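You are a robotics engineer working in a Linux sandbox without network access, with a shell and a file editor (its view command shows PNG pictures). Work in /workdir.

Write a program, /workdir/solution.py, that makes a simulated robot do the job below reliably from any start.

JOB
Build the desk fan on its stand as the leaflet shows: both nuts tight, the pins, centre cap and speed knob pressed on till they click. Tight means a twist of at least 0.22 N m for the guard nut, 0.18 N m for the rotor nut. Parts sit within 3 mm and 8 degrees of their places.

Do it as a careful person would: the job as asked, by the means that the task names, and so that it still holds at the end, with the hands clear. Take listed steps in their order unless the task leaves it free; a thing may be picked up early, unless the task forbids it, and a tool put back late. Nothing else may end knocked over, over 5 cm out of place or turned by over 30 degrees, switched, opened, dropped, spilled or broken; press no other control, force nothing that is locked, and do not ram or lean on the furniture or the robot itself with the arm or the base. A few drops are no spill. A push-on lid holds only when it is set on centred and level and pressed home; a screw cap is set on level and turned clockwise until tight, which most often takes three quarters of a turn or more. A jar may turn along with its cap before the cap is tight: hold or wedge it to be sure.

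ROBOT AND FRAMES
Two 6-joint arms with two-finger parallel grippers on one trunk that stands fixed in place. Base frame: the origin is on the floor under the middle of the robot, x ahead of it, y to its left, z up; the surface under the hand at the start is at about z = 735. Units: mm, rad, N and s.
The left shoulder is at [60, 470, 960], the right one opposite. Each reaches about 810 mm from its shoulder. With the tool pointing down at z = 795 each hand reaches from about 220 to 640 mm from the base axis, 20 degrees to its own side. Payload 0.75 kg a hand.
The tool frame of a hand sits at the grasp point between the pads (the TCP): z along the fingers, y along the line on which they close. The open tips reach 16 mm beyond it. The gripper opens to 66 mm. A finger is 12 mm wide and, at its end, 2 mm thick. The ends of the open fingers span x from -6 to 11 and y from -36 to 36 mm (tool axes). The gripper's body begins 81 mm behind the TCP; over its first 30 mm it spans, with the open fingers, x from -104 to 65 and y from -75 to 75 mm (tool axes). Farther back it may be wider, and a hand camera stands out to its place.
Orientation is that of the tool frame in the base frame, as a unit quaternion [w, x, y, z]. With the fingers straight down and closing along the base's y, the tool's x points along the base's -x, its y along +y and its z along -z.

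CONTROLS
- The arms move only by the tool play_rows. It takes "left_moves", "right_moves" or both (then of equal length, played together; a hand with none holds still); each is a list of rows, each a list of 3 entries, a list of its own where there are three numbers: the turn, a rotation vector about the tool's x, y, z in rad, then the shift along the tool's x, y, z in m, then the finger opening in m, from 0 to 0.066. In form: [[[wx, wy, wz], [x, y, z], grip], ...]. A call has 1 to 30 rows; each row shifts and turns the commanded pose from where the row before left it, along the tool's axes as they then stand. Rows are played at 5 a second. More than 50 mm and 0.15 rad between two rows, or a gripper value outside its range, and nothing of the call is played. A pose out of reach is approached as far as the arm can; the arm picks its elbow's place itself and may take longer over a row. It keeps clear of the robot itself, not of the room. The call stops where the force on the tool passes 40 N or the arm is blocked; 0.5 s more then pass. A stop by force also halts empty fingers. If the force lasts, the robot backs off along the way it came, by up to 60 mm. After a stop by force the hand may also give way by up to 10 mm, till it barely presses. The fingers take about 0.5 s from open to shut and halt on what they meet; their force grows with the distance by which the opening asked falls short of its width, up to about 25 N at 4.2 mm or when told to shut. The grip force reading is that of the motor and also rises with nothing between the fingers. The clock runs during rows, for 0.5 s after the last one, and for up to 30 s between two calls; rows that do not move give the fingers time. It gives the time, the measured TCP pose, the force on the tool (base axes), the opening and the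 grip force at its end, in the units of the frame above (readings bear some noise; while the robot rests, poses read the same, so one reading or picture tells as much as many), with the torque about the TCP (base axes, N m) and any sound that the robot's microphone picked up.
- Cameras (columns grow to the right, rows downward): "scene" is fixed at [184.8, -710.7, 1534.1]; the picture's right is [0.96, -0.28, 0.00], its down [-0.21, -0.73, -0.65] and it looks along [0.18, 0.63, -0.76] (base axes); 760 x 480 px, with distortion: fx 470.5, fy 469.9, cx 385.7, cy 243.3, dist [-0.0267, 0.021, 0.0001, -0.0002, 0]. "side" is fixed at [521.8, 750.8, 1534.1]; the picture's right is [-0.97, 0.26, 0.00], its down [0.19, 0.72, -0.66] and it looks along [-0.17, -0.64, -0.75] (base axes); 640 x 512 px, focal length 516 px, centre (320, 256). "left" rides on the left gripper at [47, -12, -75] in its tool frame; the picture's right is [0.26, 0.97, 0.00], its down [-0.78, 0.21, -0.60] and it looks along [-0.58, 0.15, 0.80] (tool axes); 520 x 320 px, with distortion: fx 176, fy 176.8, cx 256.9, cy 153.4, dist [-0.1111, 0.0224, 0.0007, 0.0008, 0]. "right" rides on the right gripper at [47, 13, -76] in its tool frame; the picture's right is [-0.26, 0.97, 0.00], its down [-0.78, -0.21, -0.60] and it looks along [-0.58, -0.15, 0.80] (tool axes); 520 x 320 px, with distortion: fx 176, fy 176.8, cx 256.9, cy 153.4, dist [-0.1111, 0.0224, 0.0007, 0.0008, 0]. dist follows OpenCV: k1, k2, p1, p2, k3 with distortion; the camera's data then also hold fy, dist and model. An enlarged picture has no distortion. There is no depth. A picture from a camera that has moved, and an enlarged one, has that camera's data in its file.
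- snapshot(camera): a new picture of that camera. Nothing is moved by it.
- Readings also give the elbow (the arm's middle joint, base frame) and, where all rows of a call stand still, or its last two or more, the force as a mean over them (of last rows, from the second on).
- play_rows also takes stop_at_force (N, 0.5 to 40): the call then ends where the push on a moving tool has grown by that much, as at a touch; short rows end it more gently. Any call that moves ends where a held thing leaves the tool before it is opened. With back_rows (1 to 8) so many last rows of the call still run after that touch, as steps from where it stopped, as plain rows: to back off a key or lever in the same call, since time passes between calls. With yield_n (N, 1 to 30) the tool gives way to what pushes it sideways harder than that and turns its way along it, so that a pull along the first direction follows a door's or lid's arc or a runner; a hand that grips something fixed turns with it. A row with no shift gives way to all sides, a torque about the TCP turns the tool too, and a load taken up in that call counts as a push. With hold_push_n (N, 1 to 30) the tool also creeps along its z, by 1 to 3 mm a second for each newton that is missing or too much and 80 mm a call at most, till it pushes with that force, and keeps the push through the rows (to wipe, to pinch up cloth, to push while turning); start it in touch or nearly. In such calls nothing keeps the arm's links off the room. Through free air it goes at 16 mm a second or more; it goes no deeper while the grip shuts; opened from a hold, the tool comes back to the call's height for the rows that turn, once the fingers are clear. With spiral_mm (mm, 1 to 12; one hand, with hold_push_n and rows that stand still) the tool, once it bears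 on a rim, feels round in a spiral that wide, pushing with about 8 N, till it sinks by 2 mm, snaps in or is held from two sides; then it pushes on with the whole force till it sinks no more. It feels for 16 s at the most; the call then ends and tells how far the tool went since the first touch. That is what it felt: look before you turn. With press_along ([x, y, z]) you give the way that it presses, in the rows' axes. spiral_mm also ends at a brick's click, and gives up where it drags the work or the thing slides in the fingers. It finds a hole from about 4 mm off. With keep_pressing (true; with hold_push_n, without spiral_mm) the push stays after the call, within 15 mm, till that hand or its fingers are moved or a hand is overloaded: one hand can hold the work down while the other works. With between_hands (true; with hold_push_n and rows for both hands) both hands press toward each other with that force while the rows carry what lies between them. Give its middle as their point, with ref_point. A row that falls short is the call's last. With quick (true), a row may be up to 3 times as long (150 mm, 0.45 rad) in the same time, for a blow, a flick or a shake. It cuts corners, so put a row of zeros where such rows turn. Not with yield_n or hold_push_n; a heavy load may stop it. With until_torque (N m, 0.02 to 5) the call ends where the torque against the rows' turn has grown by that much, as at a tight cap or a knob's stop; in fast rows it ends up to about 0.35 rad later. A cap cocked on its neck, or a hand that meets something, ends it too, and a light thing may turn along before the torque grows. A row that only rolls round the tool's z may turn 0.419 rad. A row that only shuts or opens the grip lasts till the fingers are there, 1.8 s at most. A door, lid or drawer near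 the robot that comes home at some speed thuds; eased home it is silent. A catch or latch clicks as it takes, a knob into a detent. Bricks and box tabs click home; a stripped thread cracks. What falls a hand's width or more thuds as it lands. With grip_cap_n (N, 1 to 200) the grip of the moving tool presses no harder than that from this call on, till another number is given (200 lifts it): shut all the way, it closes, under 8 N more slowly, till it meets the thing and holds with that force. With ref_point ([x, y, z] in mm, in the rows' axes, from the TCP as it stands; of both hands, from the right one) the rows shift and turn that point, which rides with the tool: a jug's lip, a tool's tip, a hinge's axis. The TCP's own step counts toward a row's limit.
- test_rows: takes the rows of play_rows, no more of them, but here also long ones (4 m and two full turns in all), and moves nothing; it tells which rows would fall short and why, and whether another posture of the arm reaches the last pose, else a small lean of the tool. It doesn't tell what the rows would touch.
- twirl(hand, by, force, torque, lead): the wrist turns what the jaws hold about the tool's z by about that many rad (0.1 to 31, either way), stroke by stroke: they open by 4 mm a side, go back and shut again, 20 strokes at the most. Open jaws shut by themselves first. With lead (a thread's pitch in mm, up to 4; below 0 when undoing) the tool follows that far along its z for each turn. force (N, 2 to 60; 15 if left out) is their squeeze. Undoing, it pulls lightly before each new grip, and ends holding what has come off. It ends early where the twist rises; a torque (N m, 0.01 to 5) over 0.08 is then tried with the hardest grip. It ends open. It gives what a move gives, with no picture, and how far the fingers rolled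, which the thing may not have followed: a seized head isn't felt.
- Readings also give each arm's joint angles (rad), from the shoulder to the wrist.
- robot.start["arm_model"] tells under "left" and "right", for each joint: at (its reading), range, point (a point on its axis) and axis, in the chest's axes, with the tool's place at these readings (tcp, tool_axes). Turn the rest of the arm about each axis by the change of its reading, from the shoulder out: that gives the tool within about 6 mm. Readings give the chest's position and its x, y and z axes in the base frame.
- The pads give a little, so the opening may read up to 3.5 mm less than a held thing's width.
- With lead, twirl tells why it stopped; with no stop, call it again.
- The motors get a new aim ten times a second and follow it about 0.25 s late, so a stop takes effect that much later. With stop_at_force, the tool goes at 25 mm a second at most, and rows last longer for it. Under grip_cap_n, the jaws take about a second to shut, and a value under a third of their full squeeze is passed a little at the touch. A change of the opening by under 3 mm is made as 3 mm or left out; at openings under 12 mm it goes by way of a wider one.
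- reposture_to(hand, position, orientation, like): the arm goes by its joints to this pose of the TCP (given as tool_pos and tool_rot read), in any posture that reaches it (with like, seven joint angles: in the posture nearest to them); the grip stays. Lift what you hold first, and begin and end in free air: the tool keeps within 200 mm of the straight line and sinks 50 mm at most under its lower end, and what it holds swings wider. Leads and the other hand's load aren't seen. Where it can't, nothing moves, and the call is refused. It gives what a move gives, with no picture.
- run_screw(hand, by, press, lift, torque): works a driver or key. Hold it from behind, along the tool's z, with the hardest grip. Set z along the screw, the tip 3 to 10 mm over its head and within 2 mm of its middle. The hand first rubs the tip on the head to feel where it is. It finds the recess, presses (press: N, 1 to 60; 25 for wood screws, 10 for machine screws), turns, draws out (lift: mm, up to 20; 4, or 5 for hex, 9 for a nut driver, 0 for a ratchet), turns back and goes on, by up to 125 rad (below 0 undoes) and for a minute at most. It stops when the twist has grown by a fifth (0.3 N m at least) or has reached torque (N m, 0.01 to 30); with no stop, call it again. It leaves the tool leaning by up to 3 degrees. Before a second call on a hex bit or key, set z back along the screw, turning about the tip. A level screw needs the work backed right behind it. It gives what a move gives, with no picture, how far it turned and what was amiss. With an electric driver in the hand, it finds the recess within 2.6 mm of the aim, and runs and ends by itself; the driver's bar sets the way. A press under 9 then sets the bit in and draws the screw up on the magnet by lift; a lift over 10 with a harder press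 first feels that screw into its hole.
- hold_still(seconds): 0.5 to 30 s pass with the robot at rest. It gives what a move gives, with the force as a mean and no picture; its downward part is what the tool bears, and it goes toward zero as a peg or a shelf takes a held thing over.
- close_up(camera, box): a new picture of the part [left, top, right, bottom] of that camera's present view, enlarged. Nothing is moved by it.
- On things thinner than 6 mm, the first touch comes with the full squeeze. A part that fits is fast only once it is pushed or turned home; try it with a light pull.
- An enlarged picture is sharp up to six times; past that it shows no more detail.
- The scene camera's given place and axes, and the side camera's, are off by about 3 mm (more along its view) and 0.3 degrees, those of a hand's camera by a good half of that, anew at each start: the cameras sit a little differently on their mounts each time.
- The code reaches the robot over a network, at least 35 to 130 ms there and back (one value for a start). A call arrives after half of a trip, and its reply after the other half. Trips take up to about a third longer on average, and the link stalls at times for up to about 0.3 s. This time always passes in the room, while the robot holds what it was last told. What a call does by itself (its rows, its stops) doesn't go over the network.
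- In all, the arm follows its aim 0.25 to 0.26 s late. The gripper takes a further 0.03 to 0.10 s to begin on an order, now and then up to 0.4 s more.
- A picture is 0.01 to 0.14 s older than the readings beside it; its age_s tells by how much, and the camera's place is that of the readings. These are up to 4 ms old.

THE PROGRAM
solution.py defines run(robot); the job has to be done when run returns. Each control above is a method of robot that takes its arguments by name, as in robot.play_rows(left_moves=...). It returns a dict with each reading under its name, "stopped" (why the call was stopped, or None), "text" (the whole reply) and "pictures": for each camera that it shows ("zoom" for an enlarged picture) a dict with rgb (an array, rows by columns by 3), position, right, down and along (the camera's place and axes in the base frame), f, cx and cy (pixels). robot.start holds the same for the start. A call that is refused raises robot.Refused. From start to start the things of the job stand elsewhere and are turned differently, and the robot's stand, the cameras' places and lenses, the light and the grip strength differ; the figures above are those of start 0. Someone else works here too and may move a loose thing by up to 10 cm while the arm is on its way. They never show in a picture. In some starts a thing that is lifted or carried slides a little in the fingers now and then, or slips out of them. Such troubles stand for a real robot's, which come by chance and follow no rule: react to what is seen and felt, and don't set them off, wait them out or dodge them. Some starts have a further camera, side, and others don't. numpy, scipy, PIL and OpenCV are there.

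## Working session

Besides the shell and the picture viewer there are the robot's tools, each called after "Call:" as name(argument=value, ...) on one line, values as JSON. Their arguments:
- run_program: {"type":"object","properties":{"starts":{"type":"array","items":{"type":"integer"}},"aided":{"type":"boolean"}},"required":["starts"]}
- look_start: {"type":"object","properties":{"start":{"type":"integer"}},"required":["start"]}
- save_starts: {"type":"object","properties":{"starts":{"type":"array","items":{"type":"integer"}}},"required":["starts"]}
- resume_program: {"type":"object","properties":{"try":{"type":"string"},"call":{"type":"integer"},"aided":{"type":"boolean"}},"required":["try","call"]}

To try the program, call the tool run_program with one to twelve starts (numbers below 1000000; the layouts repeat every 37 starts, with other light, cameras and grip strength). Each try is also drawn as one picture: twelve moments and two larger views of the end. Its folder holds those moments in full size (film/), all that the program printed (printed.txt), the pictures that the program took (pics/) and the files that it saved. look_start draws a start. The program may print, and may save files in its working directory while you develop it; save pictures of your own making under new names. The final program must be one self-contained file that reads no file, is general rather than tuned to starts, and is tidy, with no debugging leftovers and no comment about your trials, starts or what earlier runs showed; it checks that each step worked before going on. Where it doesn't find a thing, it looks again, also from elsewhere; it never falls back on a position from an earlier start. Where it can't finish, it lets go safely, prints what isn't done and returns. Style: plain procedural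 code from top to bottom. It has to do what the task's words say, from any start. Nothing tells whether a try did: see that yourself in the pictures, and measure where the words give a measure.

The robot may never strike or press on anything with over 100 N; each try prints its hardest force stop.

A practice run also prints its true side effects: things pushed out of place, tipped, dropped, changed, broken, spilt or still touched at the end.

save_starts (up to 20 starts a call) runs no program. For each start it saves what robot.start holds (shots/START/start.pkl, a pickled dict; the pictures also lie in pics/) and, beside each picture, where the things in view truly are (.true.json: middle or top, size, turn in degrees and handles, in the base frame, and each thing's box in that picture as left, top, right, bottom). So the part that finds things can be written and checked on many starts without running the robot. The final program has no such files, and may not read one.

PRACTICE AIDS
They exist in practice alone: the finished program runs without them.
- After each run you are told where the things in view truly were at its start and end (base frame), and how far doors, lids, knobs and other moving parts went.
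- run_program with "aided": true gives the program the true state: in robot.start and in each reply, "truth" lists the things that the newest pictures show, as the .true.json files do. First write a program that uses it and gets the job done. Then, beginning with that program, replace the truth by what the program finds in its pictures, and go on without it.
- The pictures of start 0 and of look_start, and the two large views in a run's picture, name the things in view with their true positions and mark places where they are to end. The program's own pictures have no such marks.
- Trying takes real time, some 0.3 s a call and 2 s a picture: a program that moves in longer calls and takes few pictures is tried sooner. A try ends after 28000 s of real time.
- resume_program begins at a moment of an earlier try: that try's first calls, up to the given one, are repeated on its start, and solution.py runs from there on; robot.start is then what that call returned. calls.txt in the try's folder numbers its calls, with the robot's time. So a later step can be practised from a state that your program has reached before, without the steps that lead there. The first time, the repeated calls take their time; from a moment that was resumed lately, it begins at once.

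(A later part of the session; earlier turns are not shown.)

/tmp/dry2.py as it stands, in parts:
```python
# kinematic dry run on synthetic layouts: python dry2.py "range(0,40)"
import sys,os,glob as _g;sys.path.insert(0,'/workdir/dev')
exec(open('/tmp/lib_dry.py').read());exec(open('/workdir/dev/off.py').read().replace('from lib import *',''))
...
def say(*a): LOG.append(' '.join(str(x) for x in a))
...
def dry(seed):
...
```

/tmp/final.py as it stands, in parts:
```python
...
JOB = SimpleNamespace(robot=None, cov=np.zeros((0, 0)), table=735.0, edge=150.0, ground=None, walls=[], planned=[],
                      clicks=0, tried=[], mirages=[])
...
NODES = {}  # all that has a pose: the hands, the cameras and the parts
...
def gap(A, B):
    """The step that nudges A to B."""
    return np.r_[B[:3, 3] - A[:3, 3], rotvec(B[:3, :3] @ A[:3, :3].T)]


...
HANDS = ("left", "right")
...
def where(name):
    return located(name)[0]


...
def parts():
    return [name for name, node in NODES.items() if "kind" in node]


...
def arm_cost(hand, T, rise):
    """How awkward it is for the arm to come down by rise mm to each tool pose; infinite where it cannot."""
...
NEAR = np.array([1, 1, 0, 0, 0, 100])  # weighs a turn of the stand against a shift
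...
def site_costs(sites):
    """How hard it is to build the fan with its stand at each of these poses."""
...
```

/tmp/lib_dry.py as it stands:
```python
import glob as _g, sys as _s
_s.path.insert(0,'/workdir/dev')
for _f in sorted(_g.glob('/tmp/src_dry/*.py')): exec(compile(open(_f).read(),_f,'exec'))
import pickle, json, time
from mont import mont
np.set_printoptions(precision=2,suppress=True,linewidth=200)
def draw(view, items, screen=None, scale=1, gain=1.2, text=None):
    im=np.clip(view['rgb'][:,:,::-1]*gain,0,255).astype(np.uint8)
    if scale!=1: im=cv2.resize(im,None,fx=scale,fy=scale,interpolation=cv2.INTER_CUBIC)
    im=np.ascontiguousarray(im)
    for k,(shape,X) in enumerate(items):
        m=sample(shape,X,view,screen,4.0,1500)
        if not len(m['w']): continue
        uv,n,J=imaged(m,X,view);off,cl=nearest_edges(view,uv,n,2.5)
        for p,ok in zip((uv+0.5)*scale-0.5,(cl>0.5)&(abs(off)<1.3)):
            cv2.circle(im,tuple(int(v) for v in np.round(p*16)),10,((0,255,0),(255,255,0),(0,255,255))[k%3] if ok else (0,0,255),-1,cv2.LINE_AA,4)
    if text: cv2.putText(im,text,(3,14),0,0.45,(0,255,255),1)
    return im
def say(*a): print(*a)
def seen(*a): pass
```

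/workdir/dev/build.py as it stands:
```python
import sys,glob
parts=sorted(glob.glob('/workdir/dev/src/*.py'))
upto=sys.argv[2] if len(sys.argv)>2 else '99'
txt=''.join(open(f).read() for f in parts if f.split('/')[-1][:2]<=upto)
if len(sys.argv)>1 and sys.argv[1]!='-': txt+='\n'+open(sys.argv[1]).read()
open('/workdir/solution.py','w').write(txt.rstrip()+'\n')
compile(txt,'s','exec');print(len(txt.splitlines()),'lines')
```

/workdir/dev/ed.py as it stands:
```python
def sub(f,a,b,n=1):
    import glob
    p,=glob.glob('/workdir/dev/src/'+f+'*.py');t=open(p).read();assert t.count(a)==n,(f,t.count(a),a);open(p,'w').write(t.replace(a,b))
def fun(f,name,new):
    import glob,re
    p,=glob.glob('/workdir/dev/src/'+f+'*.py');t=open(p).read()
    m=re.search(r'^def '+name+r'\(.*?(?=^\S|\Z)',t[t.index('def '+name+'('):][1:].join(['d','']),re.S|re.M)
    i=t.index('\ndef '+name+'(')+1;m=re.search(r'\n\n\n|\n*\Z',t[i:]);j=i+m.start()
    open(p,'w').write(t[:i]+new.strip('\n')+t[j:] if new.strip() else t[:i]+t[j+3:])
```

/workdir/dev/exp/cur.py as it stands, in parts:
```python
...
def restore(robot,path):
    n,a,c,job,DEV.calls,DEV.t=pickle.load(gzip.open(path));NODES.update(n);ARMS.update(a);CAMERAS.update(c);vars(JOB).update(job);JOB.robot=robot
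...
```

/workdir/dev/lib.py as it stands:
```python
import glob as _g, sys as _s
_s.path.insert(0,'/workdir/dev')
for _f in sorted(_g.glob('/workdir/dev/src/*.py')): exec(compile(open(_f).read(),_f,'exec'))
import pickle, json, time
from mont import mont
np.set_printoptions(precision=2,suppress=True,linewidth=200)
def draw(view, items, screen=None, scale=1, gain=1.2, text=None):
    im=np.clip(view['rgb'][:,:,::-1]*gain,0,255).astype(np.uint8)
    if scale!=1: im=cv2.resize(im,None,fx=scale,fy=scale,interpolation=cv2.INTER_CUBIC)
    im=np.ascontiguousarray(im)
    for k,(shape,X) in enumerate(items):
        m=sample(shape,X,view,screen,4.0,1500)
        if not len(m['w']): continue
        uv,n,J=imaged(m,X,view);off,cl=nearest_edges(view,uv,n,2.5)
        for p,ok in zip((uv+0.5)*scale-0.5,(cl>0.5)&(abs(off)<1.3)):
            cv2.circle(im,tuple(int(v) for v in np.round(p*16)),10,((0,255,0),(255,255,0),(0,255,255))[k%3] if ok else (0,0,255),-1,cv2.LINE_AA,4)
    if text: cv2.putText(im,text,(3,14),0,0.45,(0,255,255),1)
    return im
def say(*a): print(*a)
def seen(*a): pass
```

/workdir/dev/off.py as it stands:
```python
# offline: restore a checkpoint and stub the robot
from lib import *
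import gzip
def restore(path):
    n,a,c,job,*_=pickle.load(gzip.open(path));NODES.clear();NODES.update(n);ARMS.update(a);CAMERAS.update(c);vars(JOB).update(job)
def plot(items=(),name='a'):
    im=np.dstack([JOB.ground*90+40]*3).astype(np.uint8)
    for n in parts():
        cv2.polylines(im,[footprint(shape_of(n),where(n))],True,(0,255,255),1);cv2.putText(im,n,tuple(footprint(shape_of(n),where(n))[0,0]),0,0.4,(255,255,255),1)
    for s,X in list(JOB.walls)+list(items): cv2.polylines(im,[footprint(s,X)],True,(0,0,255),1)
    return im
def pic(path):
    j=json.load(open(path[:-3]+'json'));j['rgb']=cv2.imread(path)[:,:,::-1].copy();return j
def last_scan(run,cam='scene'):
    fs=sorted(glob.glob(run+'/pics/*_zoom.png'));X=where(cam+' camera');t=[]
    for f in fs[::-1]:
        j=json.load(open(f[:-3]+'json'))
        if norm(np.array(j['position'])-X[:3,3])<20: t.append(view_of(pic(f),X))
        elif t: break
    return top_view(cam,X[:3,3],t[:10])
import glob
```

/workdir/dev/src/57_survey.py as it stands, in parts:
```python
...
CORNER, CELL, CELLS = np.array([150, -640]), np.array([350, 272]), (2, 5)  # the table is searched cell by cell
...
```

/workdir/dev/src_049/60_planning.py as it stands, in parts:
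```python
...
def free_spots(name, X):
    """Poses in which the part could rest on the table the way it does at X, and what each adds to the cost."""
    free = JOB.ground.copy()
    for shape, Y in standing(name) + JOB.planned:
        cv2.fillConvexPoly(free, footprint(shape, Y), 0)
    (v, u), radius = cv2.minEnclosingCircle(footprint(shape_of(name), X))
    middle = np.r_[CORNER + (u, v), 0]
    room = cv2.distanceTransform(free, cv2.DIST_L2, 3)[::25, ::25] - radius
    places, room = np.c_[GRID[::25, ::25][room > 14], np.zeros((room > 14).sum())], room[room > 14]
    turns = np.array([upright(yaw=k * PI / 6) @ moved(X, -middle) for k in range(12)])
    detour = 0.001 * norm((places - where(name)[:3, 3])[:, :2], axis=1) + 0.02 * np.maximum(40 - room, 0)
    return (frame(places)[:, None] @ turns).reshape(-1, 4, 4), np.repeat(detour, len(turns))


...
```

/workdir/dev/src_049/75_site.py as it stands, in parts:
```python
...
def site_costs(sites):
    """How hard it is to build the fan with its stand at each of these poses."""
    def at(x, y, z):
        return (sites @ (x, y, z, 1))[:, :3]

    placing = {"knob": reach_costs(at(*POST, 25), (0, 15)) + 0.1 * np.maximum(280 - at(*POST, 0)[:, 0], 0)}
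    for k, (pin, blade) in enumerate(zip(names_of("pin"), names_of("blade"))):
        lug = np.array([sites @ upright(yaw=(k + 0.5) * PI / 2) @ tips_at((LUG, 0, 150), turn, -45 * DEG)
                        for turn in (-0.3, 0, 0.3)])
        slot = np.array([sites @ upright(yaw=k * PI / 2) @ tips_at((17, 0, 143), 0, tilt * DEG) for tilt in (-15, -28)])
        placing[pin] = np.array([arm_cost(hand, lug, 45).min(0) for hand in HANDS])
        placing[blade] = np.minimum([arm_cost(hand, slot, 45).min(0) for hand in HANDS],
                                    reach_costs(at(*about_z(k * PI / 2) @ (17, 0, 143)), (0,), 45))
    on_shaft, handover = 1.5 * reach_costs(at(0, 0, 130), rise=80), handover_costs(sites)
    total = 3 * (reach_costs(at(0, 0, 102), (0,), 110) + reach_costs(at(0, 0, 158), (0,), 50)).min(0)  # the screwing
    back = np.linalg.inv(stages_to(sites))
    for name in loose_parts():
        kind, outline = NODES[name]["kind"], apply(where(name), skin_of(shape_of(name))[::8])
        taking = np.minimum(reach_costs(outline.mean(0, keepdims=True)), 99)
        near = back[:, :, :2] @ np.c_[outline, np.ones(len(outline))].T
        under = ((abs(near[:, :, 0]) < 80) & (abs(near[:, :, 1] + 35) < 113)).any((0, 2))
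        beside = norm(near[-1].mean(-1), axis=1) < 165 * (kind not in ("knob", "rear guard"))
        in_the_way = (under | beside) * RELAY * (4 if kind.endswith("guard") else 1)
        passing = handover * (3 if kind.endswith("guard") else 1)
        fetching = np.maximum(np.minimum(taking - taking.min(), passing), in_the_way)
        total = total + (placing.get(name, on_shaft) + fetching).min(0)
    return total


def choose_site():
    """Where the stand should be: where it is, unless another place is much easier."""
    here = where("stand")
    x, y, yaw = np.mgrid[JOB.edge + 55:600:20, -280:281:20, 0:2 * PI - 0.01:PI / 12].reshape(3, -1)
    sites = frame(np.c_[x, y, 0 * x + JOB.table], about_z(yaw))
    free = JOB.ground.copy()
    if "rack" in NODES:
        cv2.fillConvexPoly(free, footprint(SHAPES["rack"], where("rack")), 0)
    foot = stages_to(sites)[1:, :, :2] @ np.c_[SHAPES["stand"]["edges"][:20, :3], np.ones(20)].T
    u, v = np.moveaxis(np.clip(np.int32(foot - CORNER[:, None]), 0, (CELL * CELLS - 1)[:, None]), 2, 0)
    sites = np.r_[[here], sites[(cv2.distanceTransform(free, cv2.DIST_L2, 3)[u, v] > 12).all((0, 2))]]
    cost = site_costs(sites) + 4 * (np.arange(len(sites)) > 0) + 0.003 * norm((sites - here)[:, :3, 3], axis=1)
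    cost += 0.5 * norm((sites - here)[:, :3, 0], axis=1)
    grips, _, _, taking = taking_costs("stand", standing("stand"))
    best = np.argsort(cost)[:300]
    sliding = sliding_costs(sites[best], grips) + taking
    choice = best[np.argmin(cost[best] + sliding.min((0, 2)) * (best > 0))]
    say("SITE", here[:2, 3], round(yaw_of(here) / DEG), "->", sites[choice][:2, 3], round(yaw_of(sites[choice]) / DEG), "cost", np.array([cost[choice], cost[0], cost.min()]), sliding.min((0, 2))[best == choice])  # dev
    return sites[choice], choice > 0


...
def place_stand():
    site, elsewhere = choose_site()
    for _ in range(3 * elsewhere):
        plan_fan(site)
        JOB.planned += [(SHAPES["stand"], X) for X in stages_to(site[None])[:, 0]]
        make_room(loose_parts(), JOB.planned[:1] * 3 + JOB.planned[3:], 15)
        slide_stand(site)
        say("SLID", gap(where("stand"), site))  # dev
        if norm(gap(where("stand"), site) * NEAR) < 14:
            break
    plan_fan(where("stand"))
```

```bash
cd /workdir; export OMP_NUM_THREADS=1; python - <<'E'
import sys;sys.path.insert(0,'/workdir/dev')
from ed import *
sub('75','''        placing[pin] = np.array([arm_cost(hand, lug, 45).min(0) for hand in HANDS])''','''        placing[pin] = np.array([arm_cost(hand, lug, 45).min(0, initial=30) for hand in HANDS])''')
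sub('75','''np.mgrid[JOB.edge + 55:600:20,''','''np.mgrid[JOB.edge + 77:600:20,''')
sub('75','''    free = JOB.ground.copy()
    if "rack" in NODES:''','''    free, first = JOB.ground.copy(), JOB.edge - CORNER[0]
    free[first - 12:first + 4] = free[first + 4]  # the foot may come right up to the table's edge
    if "rack" in NODES:''')
sub('75','''    sites = np.r_[[here], sites[(cv2.distanceTransform(free, cv2.DIST_L2, 3)[u, v] > 12).all((0, 2))]]
    cost = site_costs(sites) + 4 * (np.arange(len(sites)) > 0) + 0.003 * norm((sites - here)[:, :3, 3], axis=1)
    cost += 0.5 * norm((sites - here)[:, :3, 0], axis=1)
''','''    room = cv2.distanceTransform(free, cv2.DIST_L2, 3)[u, v].min((0, 2))
    sites = np.r_[[here], sites[room > 12]]
    cost = site_costs(sites) + np.r_[0, 4 + 0.08 * np.maximum(26 - room[room > 12], 0)]
    cost += 0.003 * norm((sites - here)[:, :3, 3], axis=1) + 0.5 * norm((sites - here)[:, :3, 0], axis=1)
''')
sub('75','''    for _ in range(3 * elsewhere):''','''    for _ in range(4 * elsewhere):''')
sub('75','''        if norm(gap(where("stand"), site) * NEAR) < 14:
            break''','''        reached, wanted = site_costs(np.array([where("stand"), site]))
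        say("COSTS", reached, wanted)  # dev
        if norm(gap(where("stand"), site) * NEAR) < 14 and reached < wanted + 5:
            break''')
E
cat > /tmp/t3.py <<'E'
import sys;sys.argv=['x'];__name__='x'
exec(open('/workdir/dev/dry2.py').read())
p='/workdir/runs/049_start187/ck_survey.pkl.gz';restore(p)
y0=CORNER[1]+np.argmax(JOB.ground.mean(0)>0.15)
new={187:(p,np.array([JOB.edge,y0,0]),{n:where(n) for n in parts()})}
L={**new,**L}
dry(0)
print(open('/tmp/dry/0.txt').read()[:3500])
E
python /tmp/t3.py
```

```text
0 s187 e344  [421. 140.] 165  aside 2 grips 25 66s ok [] []
===== stand
SITE [657.35  93.77] -88 -> [421. 140.] 165 cost [30.91   inf 30.91] [3.47]
ASIDE blade 3 left cost 1.99 [522. 491. 735.]
grip blade 3 10.0 [-0.  0.  0.]
ASIDE cover left cost 1.94 [400. 386. 735.]
grip cover 51.0 [ 0. -0. -0.]
grip stand 31.0 [ 0. -0.  0.]
SLID [ 0.  0. -7. -0. -0.  0.]
COSTS 21.821886016606566 21.45183206121547
===== knob
PLAN knob left cost 3.56 True [450. 248. 762.] tilt [38. 38.]
grip knob 25.0 [0. 0. 0.]
lined up True 
down 
===== rear guard
PLAN rear guard left cost 0.12 True [421. 140. 837.] tilt [0. 0.]
grip rear guard 3.0 [-0.  0. -0.]
lined up True 
===== guard nut
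PLAN guard nut left cost 0.01 True [421. 140. 840.] tilt [0. 0.]
grip guard nut 49.0 [-0.  0. -0.]
lined up True 
===== spacer
PLAN spacer left cost 0.22 True [421. 140. 853.] tilt [0. 0.]
grip spacer 19.0 [0. 0. 0.]
lined up True 
lined up True 
down 
===== hub
PLAN hub left cost 0.03 True [421. 140. 863.] tilt [0. 0.]
grip hub 51.0 [-0. -0. -0.]
lined up True 
lined up True 
down 
===== blade 1
PLAN blade 1 right cost 3.07 True [417. 124. 867.] tilt [38. 38.]
grip blade 1 10.0 [-0. -0. -0.]
lined up True 
down 
===== blade 2
PLAN blade 2 right cost 2.95 False [388. -63. 735.] tilt [0. 0.]
grip blade 2 10.0 [-0. -0.  0.]
PLAN blade 2 left cost 0.75 True [425. 156. 867.] tilt [15. 15.]
grip blade 2 10.0 [-0.  0. -0.]
lined up True 
down 
===== blade 3
PLAN blade 3 left cost 1.78 True [437. 136. 867.] tilt [0. 0.]
grip blade 3 10.0 [0. 0. 0.]
lined up True 
down 
===== blade 4
PLAN blade 4 right cost 4.50 False [407. -93. 735.] tilt [28. 28.]
grip blade 4 10.0 [0. 0. 0.]
PLAN blade 4 left cost 1.18 True [405. 144. 867.] tilt [28. 28.]
grip blade 4 10.0 [-0. -0. -0.]
lined up True 
down 
===== cover
PLAN cover left cost 0.01 True [421. 140. 881.] tilt [0. 0.]
grip cover 51.0 [-0.  0. -0.]
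lined up True 
lined up True 
down 
===== rotor nut
PLAN rotor nut left cost 0.01 True [421. 140. 896.] tilt [0. 0.]
grip rotor nut 27.0 [ 0.  0. -0.]
lined up True 
===== front guard
PLAN front guard right cost 3.39 True [421. 140. 876.] tilt [47. 47.]
grip front guard 43.0 [-0. -0.  0.]
lined up True 
===== pin 1
PLAN pin 1 right cost 3.57 True [471.  53. 891.] tilt [28. 62.]
grip pin 1 12.0 [-0. -0. -0.]
lined up True 
down 
PLAN approach left cost 0.84 15.000000000000018
down [ 0. -0. -2.]
===== pin 2
PLAN pin 2 right cost 6.64 False [ 399. -114.  741.] tilt [28. 28.]
grip pin 2 12.0 [ 0.  0. -0.]
PLAN pin 2 left cost 2.70 True [334.  90. 891.] tilt [45. 45.]
grip pin 2 12.0 [ 0.  0. -0.]
lined up True 
down 
PLAN approach left cost 0.01 0.0
down [ 0. -0. -2.]
===== pin 3
PLAN pin 3 left cost 8.33 False [575. 336. 741.] tilt [30. 30.]
grip pin 3 12.0 [0. 0. 0.]
PLAN pin 3 left cost 2.79 True [371. 227. 891.] tilt [45. 45.]
grip pin 3 12.0 [ 0. -0. -0.]
lined up True 
down 
PLAN approach left cost 0.01 0.0
down [ 0. -0. -2.]
===== pin 4
PLAN pin 4 right cost 4.71 False [425. -64. 741.] tilt [0. 0.]
grip pin 4 12.0 [-0. -0. -0.]
PLAN pin 4 left cost 2.75 True [508. 190. 891.] tilt [45. 45.]
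grip pin 4 12.0 [0. 0. 0.]
lined up True 
down 
PLAN approach left cost 0.01 0.0
down [ 0.  0. -2.]
===== cap
PLAN cap left cost 0.92 True [421. 140. 937.] tilt [15. 15.]
grip cap 37.0 [0. 0. 0.]
lined up True 
down 
```

```bash
cd /workdir; cp -r dev/src dev/src_050; cat dev/x.sh; cat dev/exp/none.py; dev/x.sh exp/none.py; wc -l solution.py; grep -n "truth" solution.py | head
```

```text
cd /workdir/dev; cat exp/base.py "$@" > exp/cur.py; python build.py exp/cur.py
2513 lines
2513 solution.py
2490:def from_truth(truth):
2492:    for t in truth:
```

```bash
cd /workdir; cat dev/exp/base.py; cat dev/build.py; cat dev/final.py
```

```text
import gzip, pickle, traceback, os, time
np.set_printoptions(precision=2,suppress=True,linewidth=200)
DEV=SimpleNamespace(n=0,log=open('log.txt','w'),data=[],t=0.0,calls=0,hand=None,real=time.time())
def say(*a):
    print('%6.1f c%d'%(DEV.t,DEV.calls),*a,file=DEV.log,flush=True)
def drawn(view, items, screen=None, text=None):
    im=view['rgb'][:,:,::-1].astype(np.float32);im=np.ascontiguousarray(np.clip(im*np.clip(110/im.mean(),1,2.5),0,255).astype(np.uint8))
    for k,(shape,X) in enumerate(items):
        m=sample(shape,X,view,screen,5.0,900)
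        if not len(m['w']): continue
        uv,n,J=imaged(m,X,view);off,cl=nearest_edges(view,uv,n,2.5)
        for p,ok in zip(uv,(cl>0.5)&(abs(off)<1.3)):
            cv2.circle(im,tuple(int(v) for v in np.round(p*16)),12,(0,255,0) if ok else (0,0,255),-1,cv2.LINE_AA,4)
    if text: cv2.putText(im,text,(3,14),0,0.5,(0,255,255),1)
    return im
def seen(name,view,shape,found,screen,good,X):
    DEV.n+=1;g=gap(X,found['pose'])
    txt='%03d %s %s m%.2f n%d s%.0f %s'%(DEV.n,view['camera'],name,found['match'],found['count'],found['surprise'],'' if good else 'BAD')
    say('  see',txt,g[:3].round(1),(g[3:]/DEG).round(1))
    cv2.imwrite('v%03d.jpg'%DEV.n,drawn(view,[(shape,found['pose'])],screen,txt),[1,85])
    if view['camera'] in HANDS: DEV.data.append(dict(n=DEV.n,name=name,cam=view['camera'],q=ARMS[view['camera']]['q'].copy(),rel=inv(view['pose'])@found['pose'],R=view['pose'][:3,:3],info=found['info'],good=good,parent=NODES[name]['parent'],match=found['match']))
def photo(camera,p,size=30,text=''):
    v=zoom(camera,np.array([p],float),size)
    if v is not None:
        DEV.n+=1;cv2.imwrite('v%03d.jpg'%DEV.n,drawn(v,[],None,'%03d %s'%(DEV.n,text)),[1,85]);say('  photo',DEV.n,camera,text)
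class Spy:
    def __init__(s,r): s.r=r;s.start=r.start;s.Refused=r.Refused
    def __getattr__(s,k):
        def f(**kw):
            r=getattr(s.r,k)(**kw);DEV.calls+=1
            if 'time' in r:
                DEV.t=r['time']
                extra=[l for l in r['text'].split('\n') if not l.startswith(('stop','time:','left_','right_','chest','left joints allow','right joints allow'))]
                if extra or r.get('stopped'): say('  <',k,r.get('stopped'),extra)
            return r
        return f
KIND={'fan stand':'stand','brass spacer':'spacer','rotor hub':'hub','fan blade':'blade','hub cover':'cover','guard pin':'pin'}
def true_pose(t):
    k=KIND.get(t['name'],t['name']);X=upright(*t['centre'][:2],735,t['yaw']*DEG)
    if k=='stand': X=X@upright(0,35)
    if k=='blade': X=X@upright(-29,0)
    if k=='pin': X=X@frame((0,0,6.45),rot((0,PI/2,0)))
    return k,X
def from_truth(truth):
    n={}
    for t in truth:
        k,X=true_pose(t);n[k]=n.get(k,0)+1
        add_node(k+(' %d'%n[k] if k in('blade','pin') else ''),None,X,spread((2,2,0.1),(0.05,0.05,0.01 if k in ROUND and k!='pin' else 3)),kind=k)
job_run=run
def main(robot): job_run(robot)
def run(robot):
    try: main(Spy(robot))
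    except Exception: print(traceback.format_exc().strip().split("\n")[-1][:150]);say(traceback.format_exc())
    say('end; real',round(time.time()-DEV.real))
    pickle.dump((DEV.data,NODES,JOB.cov,ARMS,CAMERAS and {k:{a:b for a,b in v.items() if a in('pose','f','dist','centre','size')} for k,v in CAMERAS.items()}),open('state.pkl','wb'))
def checkpoint(tag):
    cams={k:{a:b for a,b in v.items() if a in('pose','f','dist','centre','size')} for k,v in CAMERAS.items()}
    job={k:v for k,v in vars(JOB).items() if k!='robot'}
    with gzip.open('ck_%s.pkl.gz'%tag.replace(' ','_'),'wb') as f: pickle.dump((NODES,ARMS,cams,job,DEV.calls,DEV.t),f)
    say('CHECKPOINT',tag,'real',round(time.time()-DEV.real))
def restore(robot,path):
    n,a,c,job,DEV.calls,DEV.t=pickle.load(gzip.open(path));NODES.update(n);ARMS.update(a);CAMERAS.update(c);vars(JOB).update(job);JOB.robot=robot
def azimuth(hand,p): return np.arctan2(*(np.array(p)-SHOULDER[hand])[1::-1])
def state(h,tag=''):
    a=ARMS[h];say(tag,'tip',apply(where(h),TIP).round(1),'w',a['width'],'F',a['force'],'pre',gap(tool_at(h,a['q']),tool_at(h,a['aim']-SAG))[:3].round(1))
def rel(name,other='stand'):
    g=inv(where(other))@where(name);return '%s rel %s %s'%(name,g[:3,3],(rotvec(g)/DEG).round(1))
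import sys,glob
parts=sorted(glob.glob('/workdir/dev/src/*.py'))
upto=sys.argv[2] if len(sys.argv)>2 else '99'
txt=''.join(open(f).read() for f in parts if f.split('/')[-1][:2]<=upto)
if len(sys.argv)>1 and sys.argv[1]!='-': txt+='\n'+open(sys.argv[1]).read()
open('/workdir/solution.py','w').write(txt.rstrip()+'\n')
compile(txt,'s','exec');print(len(txt.splitlines()),'lines')
# builds the tidy solution.py: the sources without their '# dev' lines
import glob,ast,builtins,sys,collections
txt=''.join(open(f).read() for f in sorted(glob.glob('/workdir/dev/src/*.py')))
txt='\n'.join(l for l in txt.split('\n') if not l.endswith('# dev')).rstrip()+'\n'
tree=ast.parse(txt)
for k,l in enumerate(txt.split('\n')):
    if len(l)>120 or l!=l.rstrip(): print('long',k+1,l[:60])
top={n.name for n in tree.body if isinstance(n,(ast.FunctionDef,ast.ClassDef))}
for n in tree.body:
    if isinstance(n,ast.Assign): top|={x.id for t in n.targets for x in ast.walk(t) if isinstance(x,ast.Name)}
    if isinstance(n,(ast.Import,ast.ImportFrom)): top|={a.asname or a.name for a in n.names}
loads=collections.Counter(x.id for x in ast.walk(tree) if isinstance(x,ast.Name) and isinstance(x.ctx,ast.Load))
print('unused',[n for n in top if not loads[n]])
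for f in tree.body:
    if isinstance(f,ast.FunctionDef):
        st={x.id for x in ast.walk(f) if isinstance(x,ast.Name) and isinstance(x.ctx,ast.Store)}|{x.arg for x in ast.walk(f) if isinstance(x,ast.arg)}|{x.name for x in ast.walk(f) if isinstance(x,(ast.FunctionDef,ast.ExceptHandler)) and x is not f and x.name}
        ld={x.id for x in ast.walk(f) if isinstance(x,ast.Name) and isinstance(x.ctx,ast.Load)}
        if st-ld-{'_'}: print('unused in',f.name,st-ld-{'_'})
        if ld-st-top-set(dir(builtins)): print('UNDEFINED in',f.name,ld-st-top-set(dir(builtins)))
open(sys.argv[1] if len(sys.argv)>1 else '/workdir/solution.py','w').write(txt);print(len(txt.splitlines()),'lines')
```

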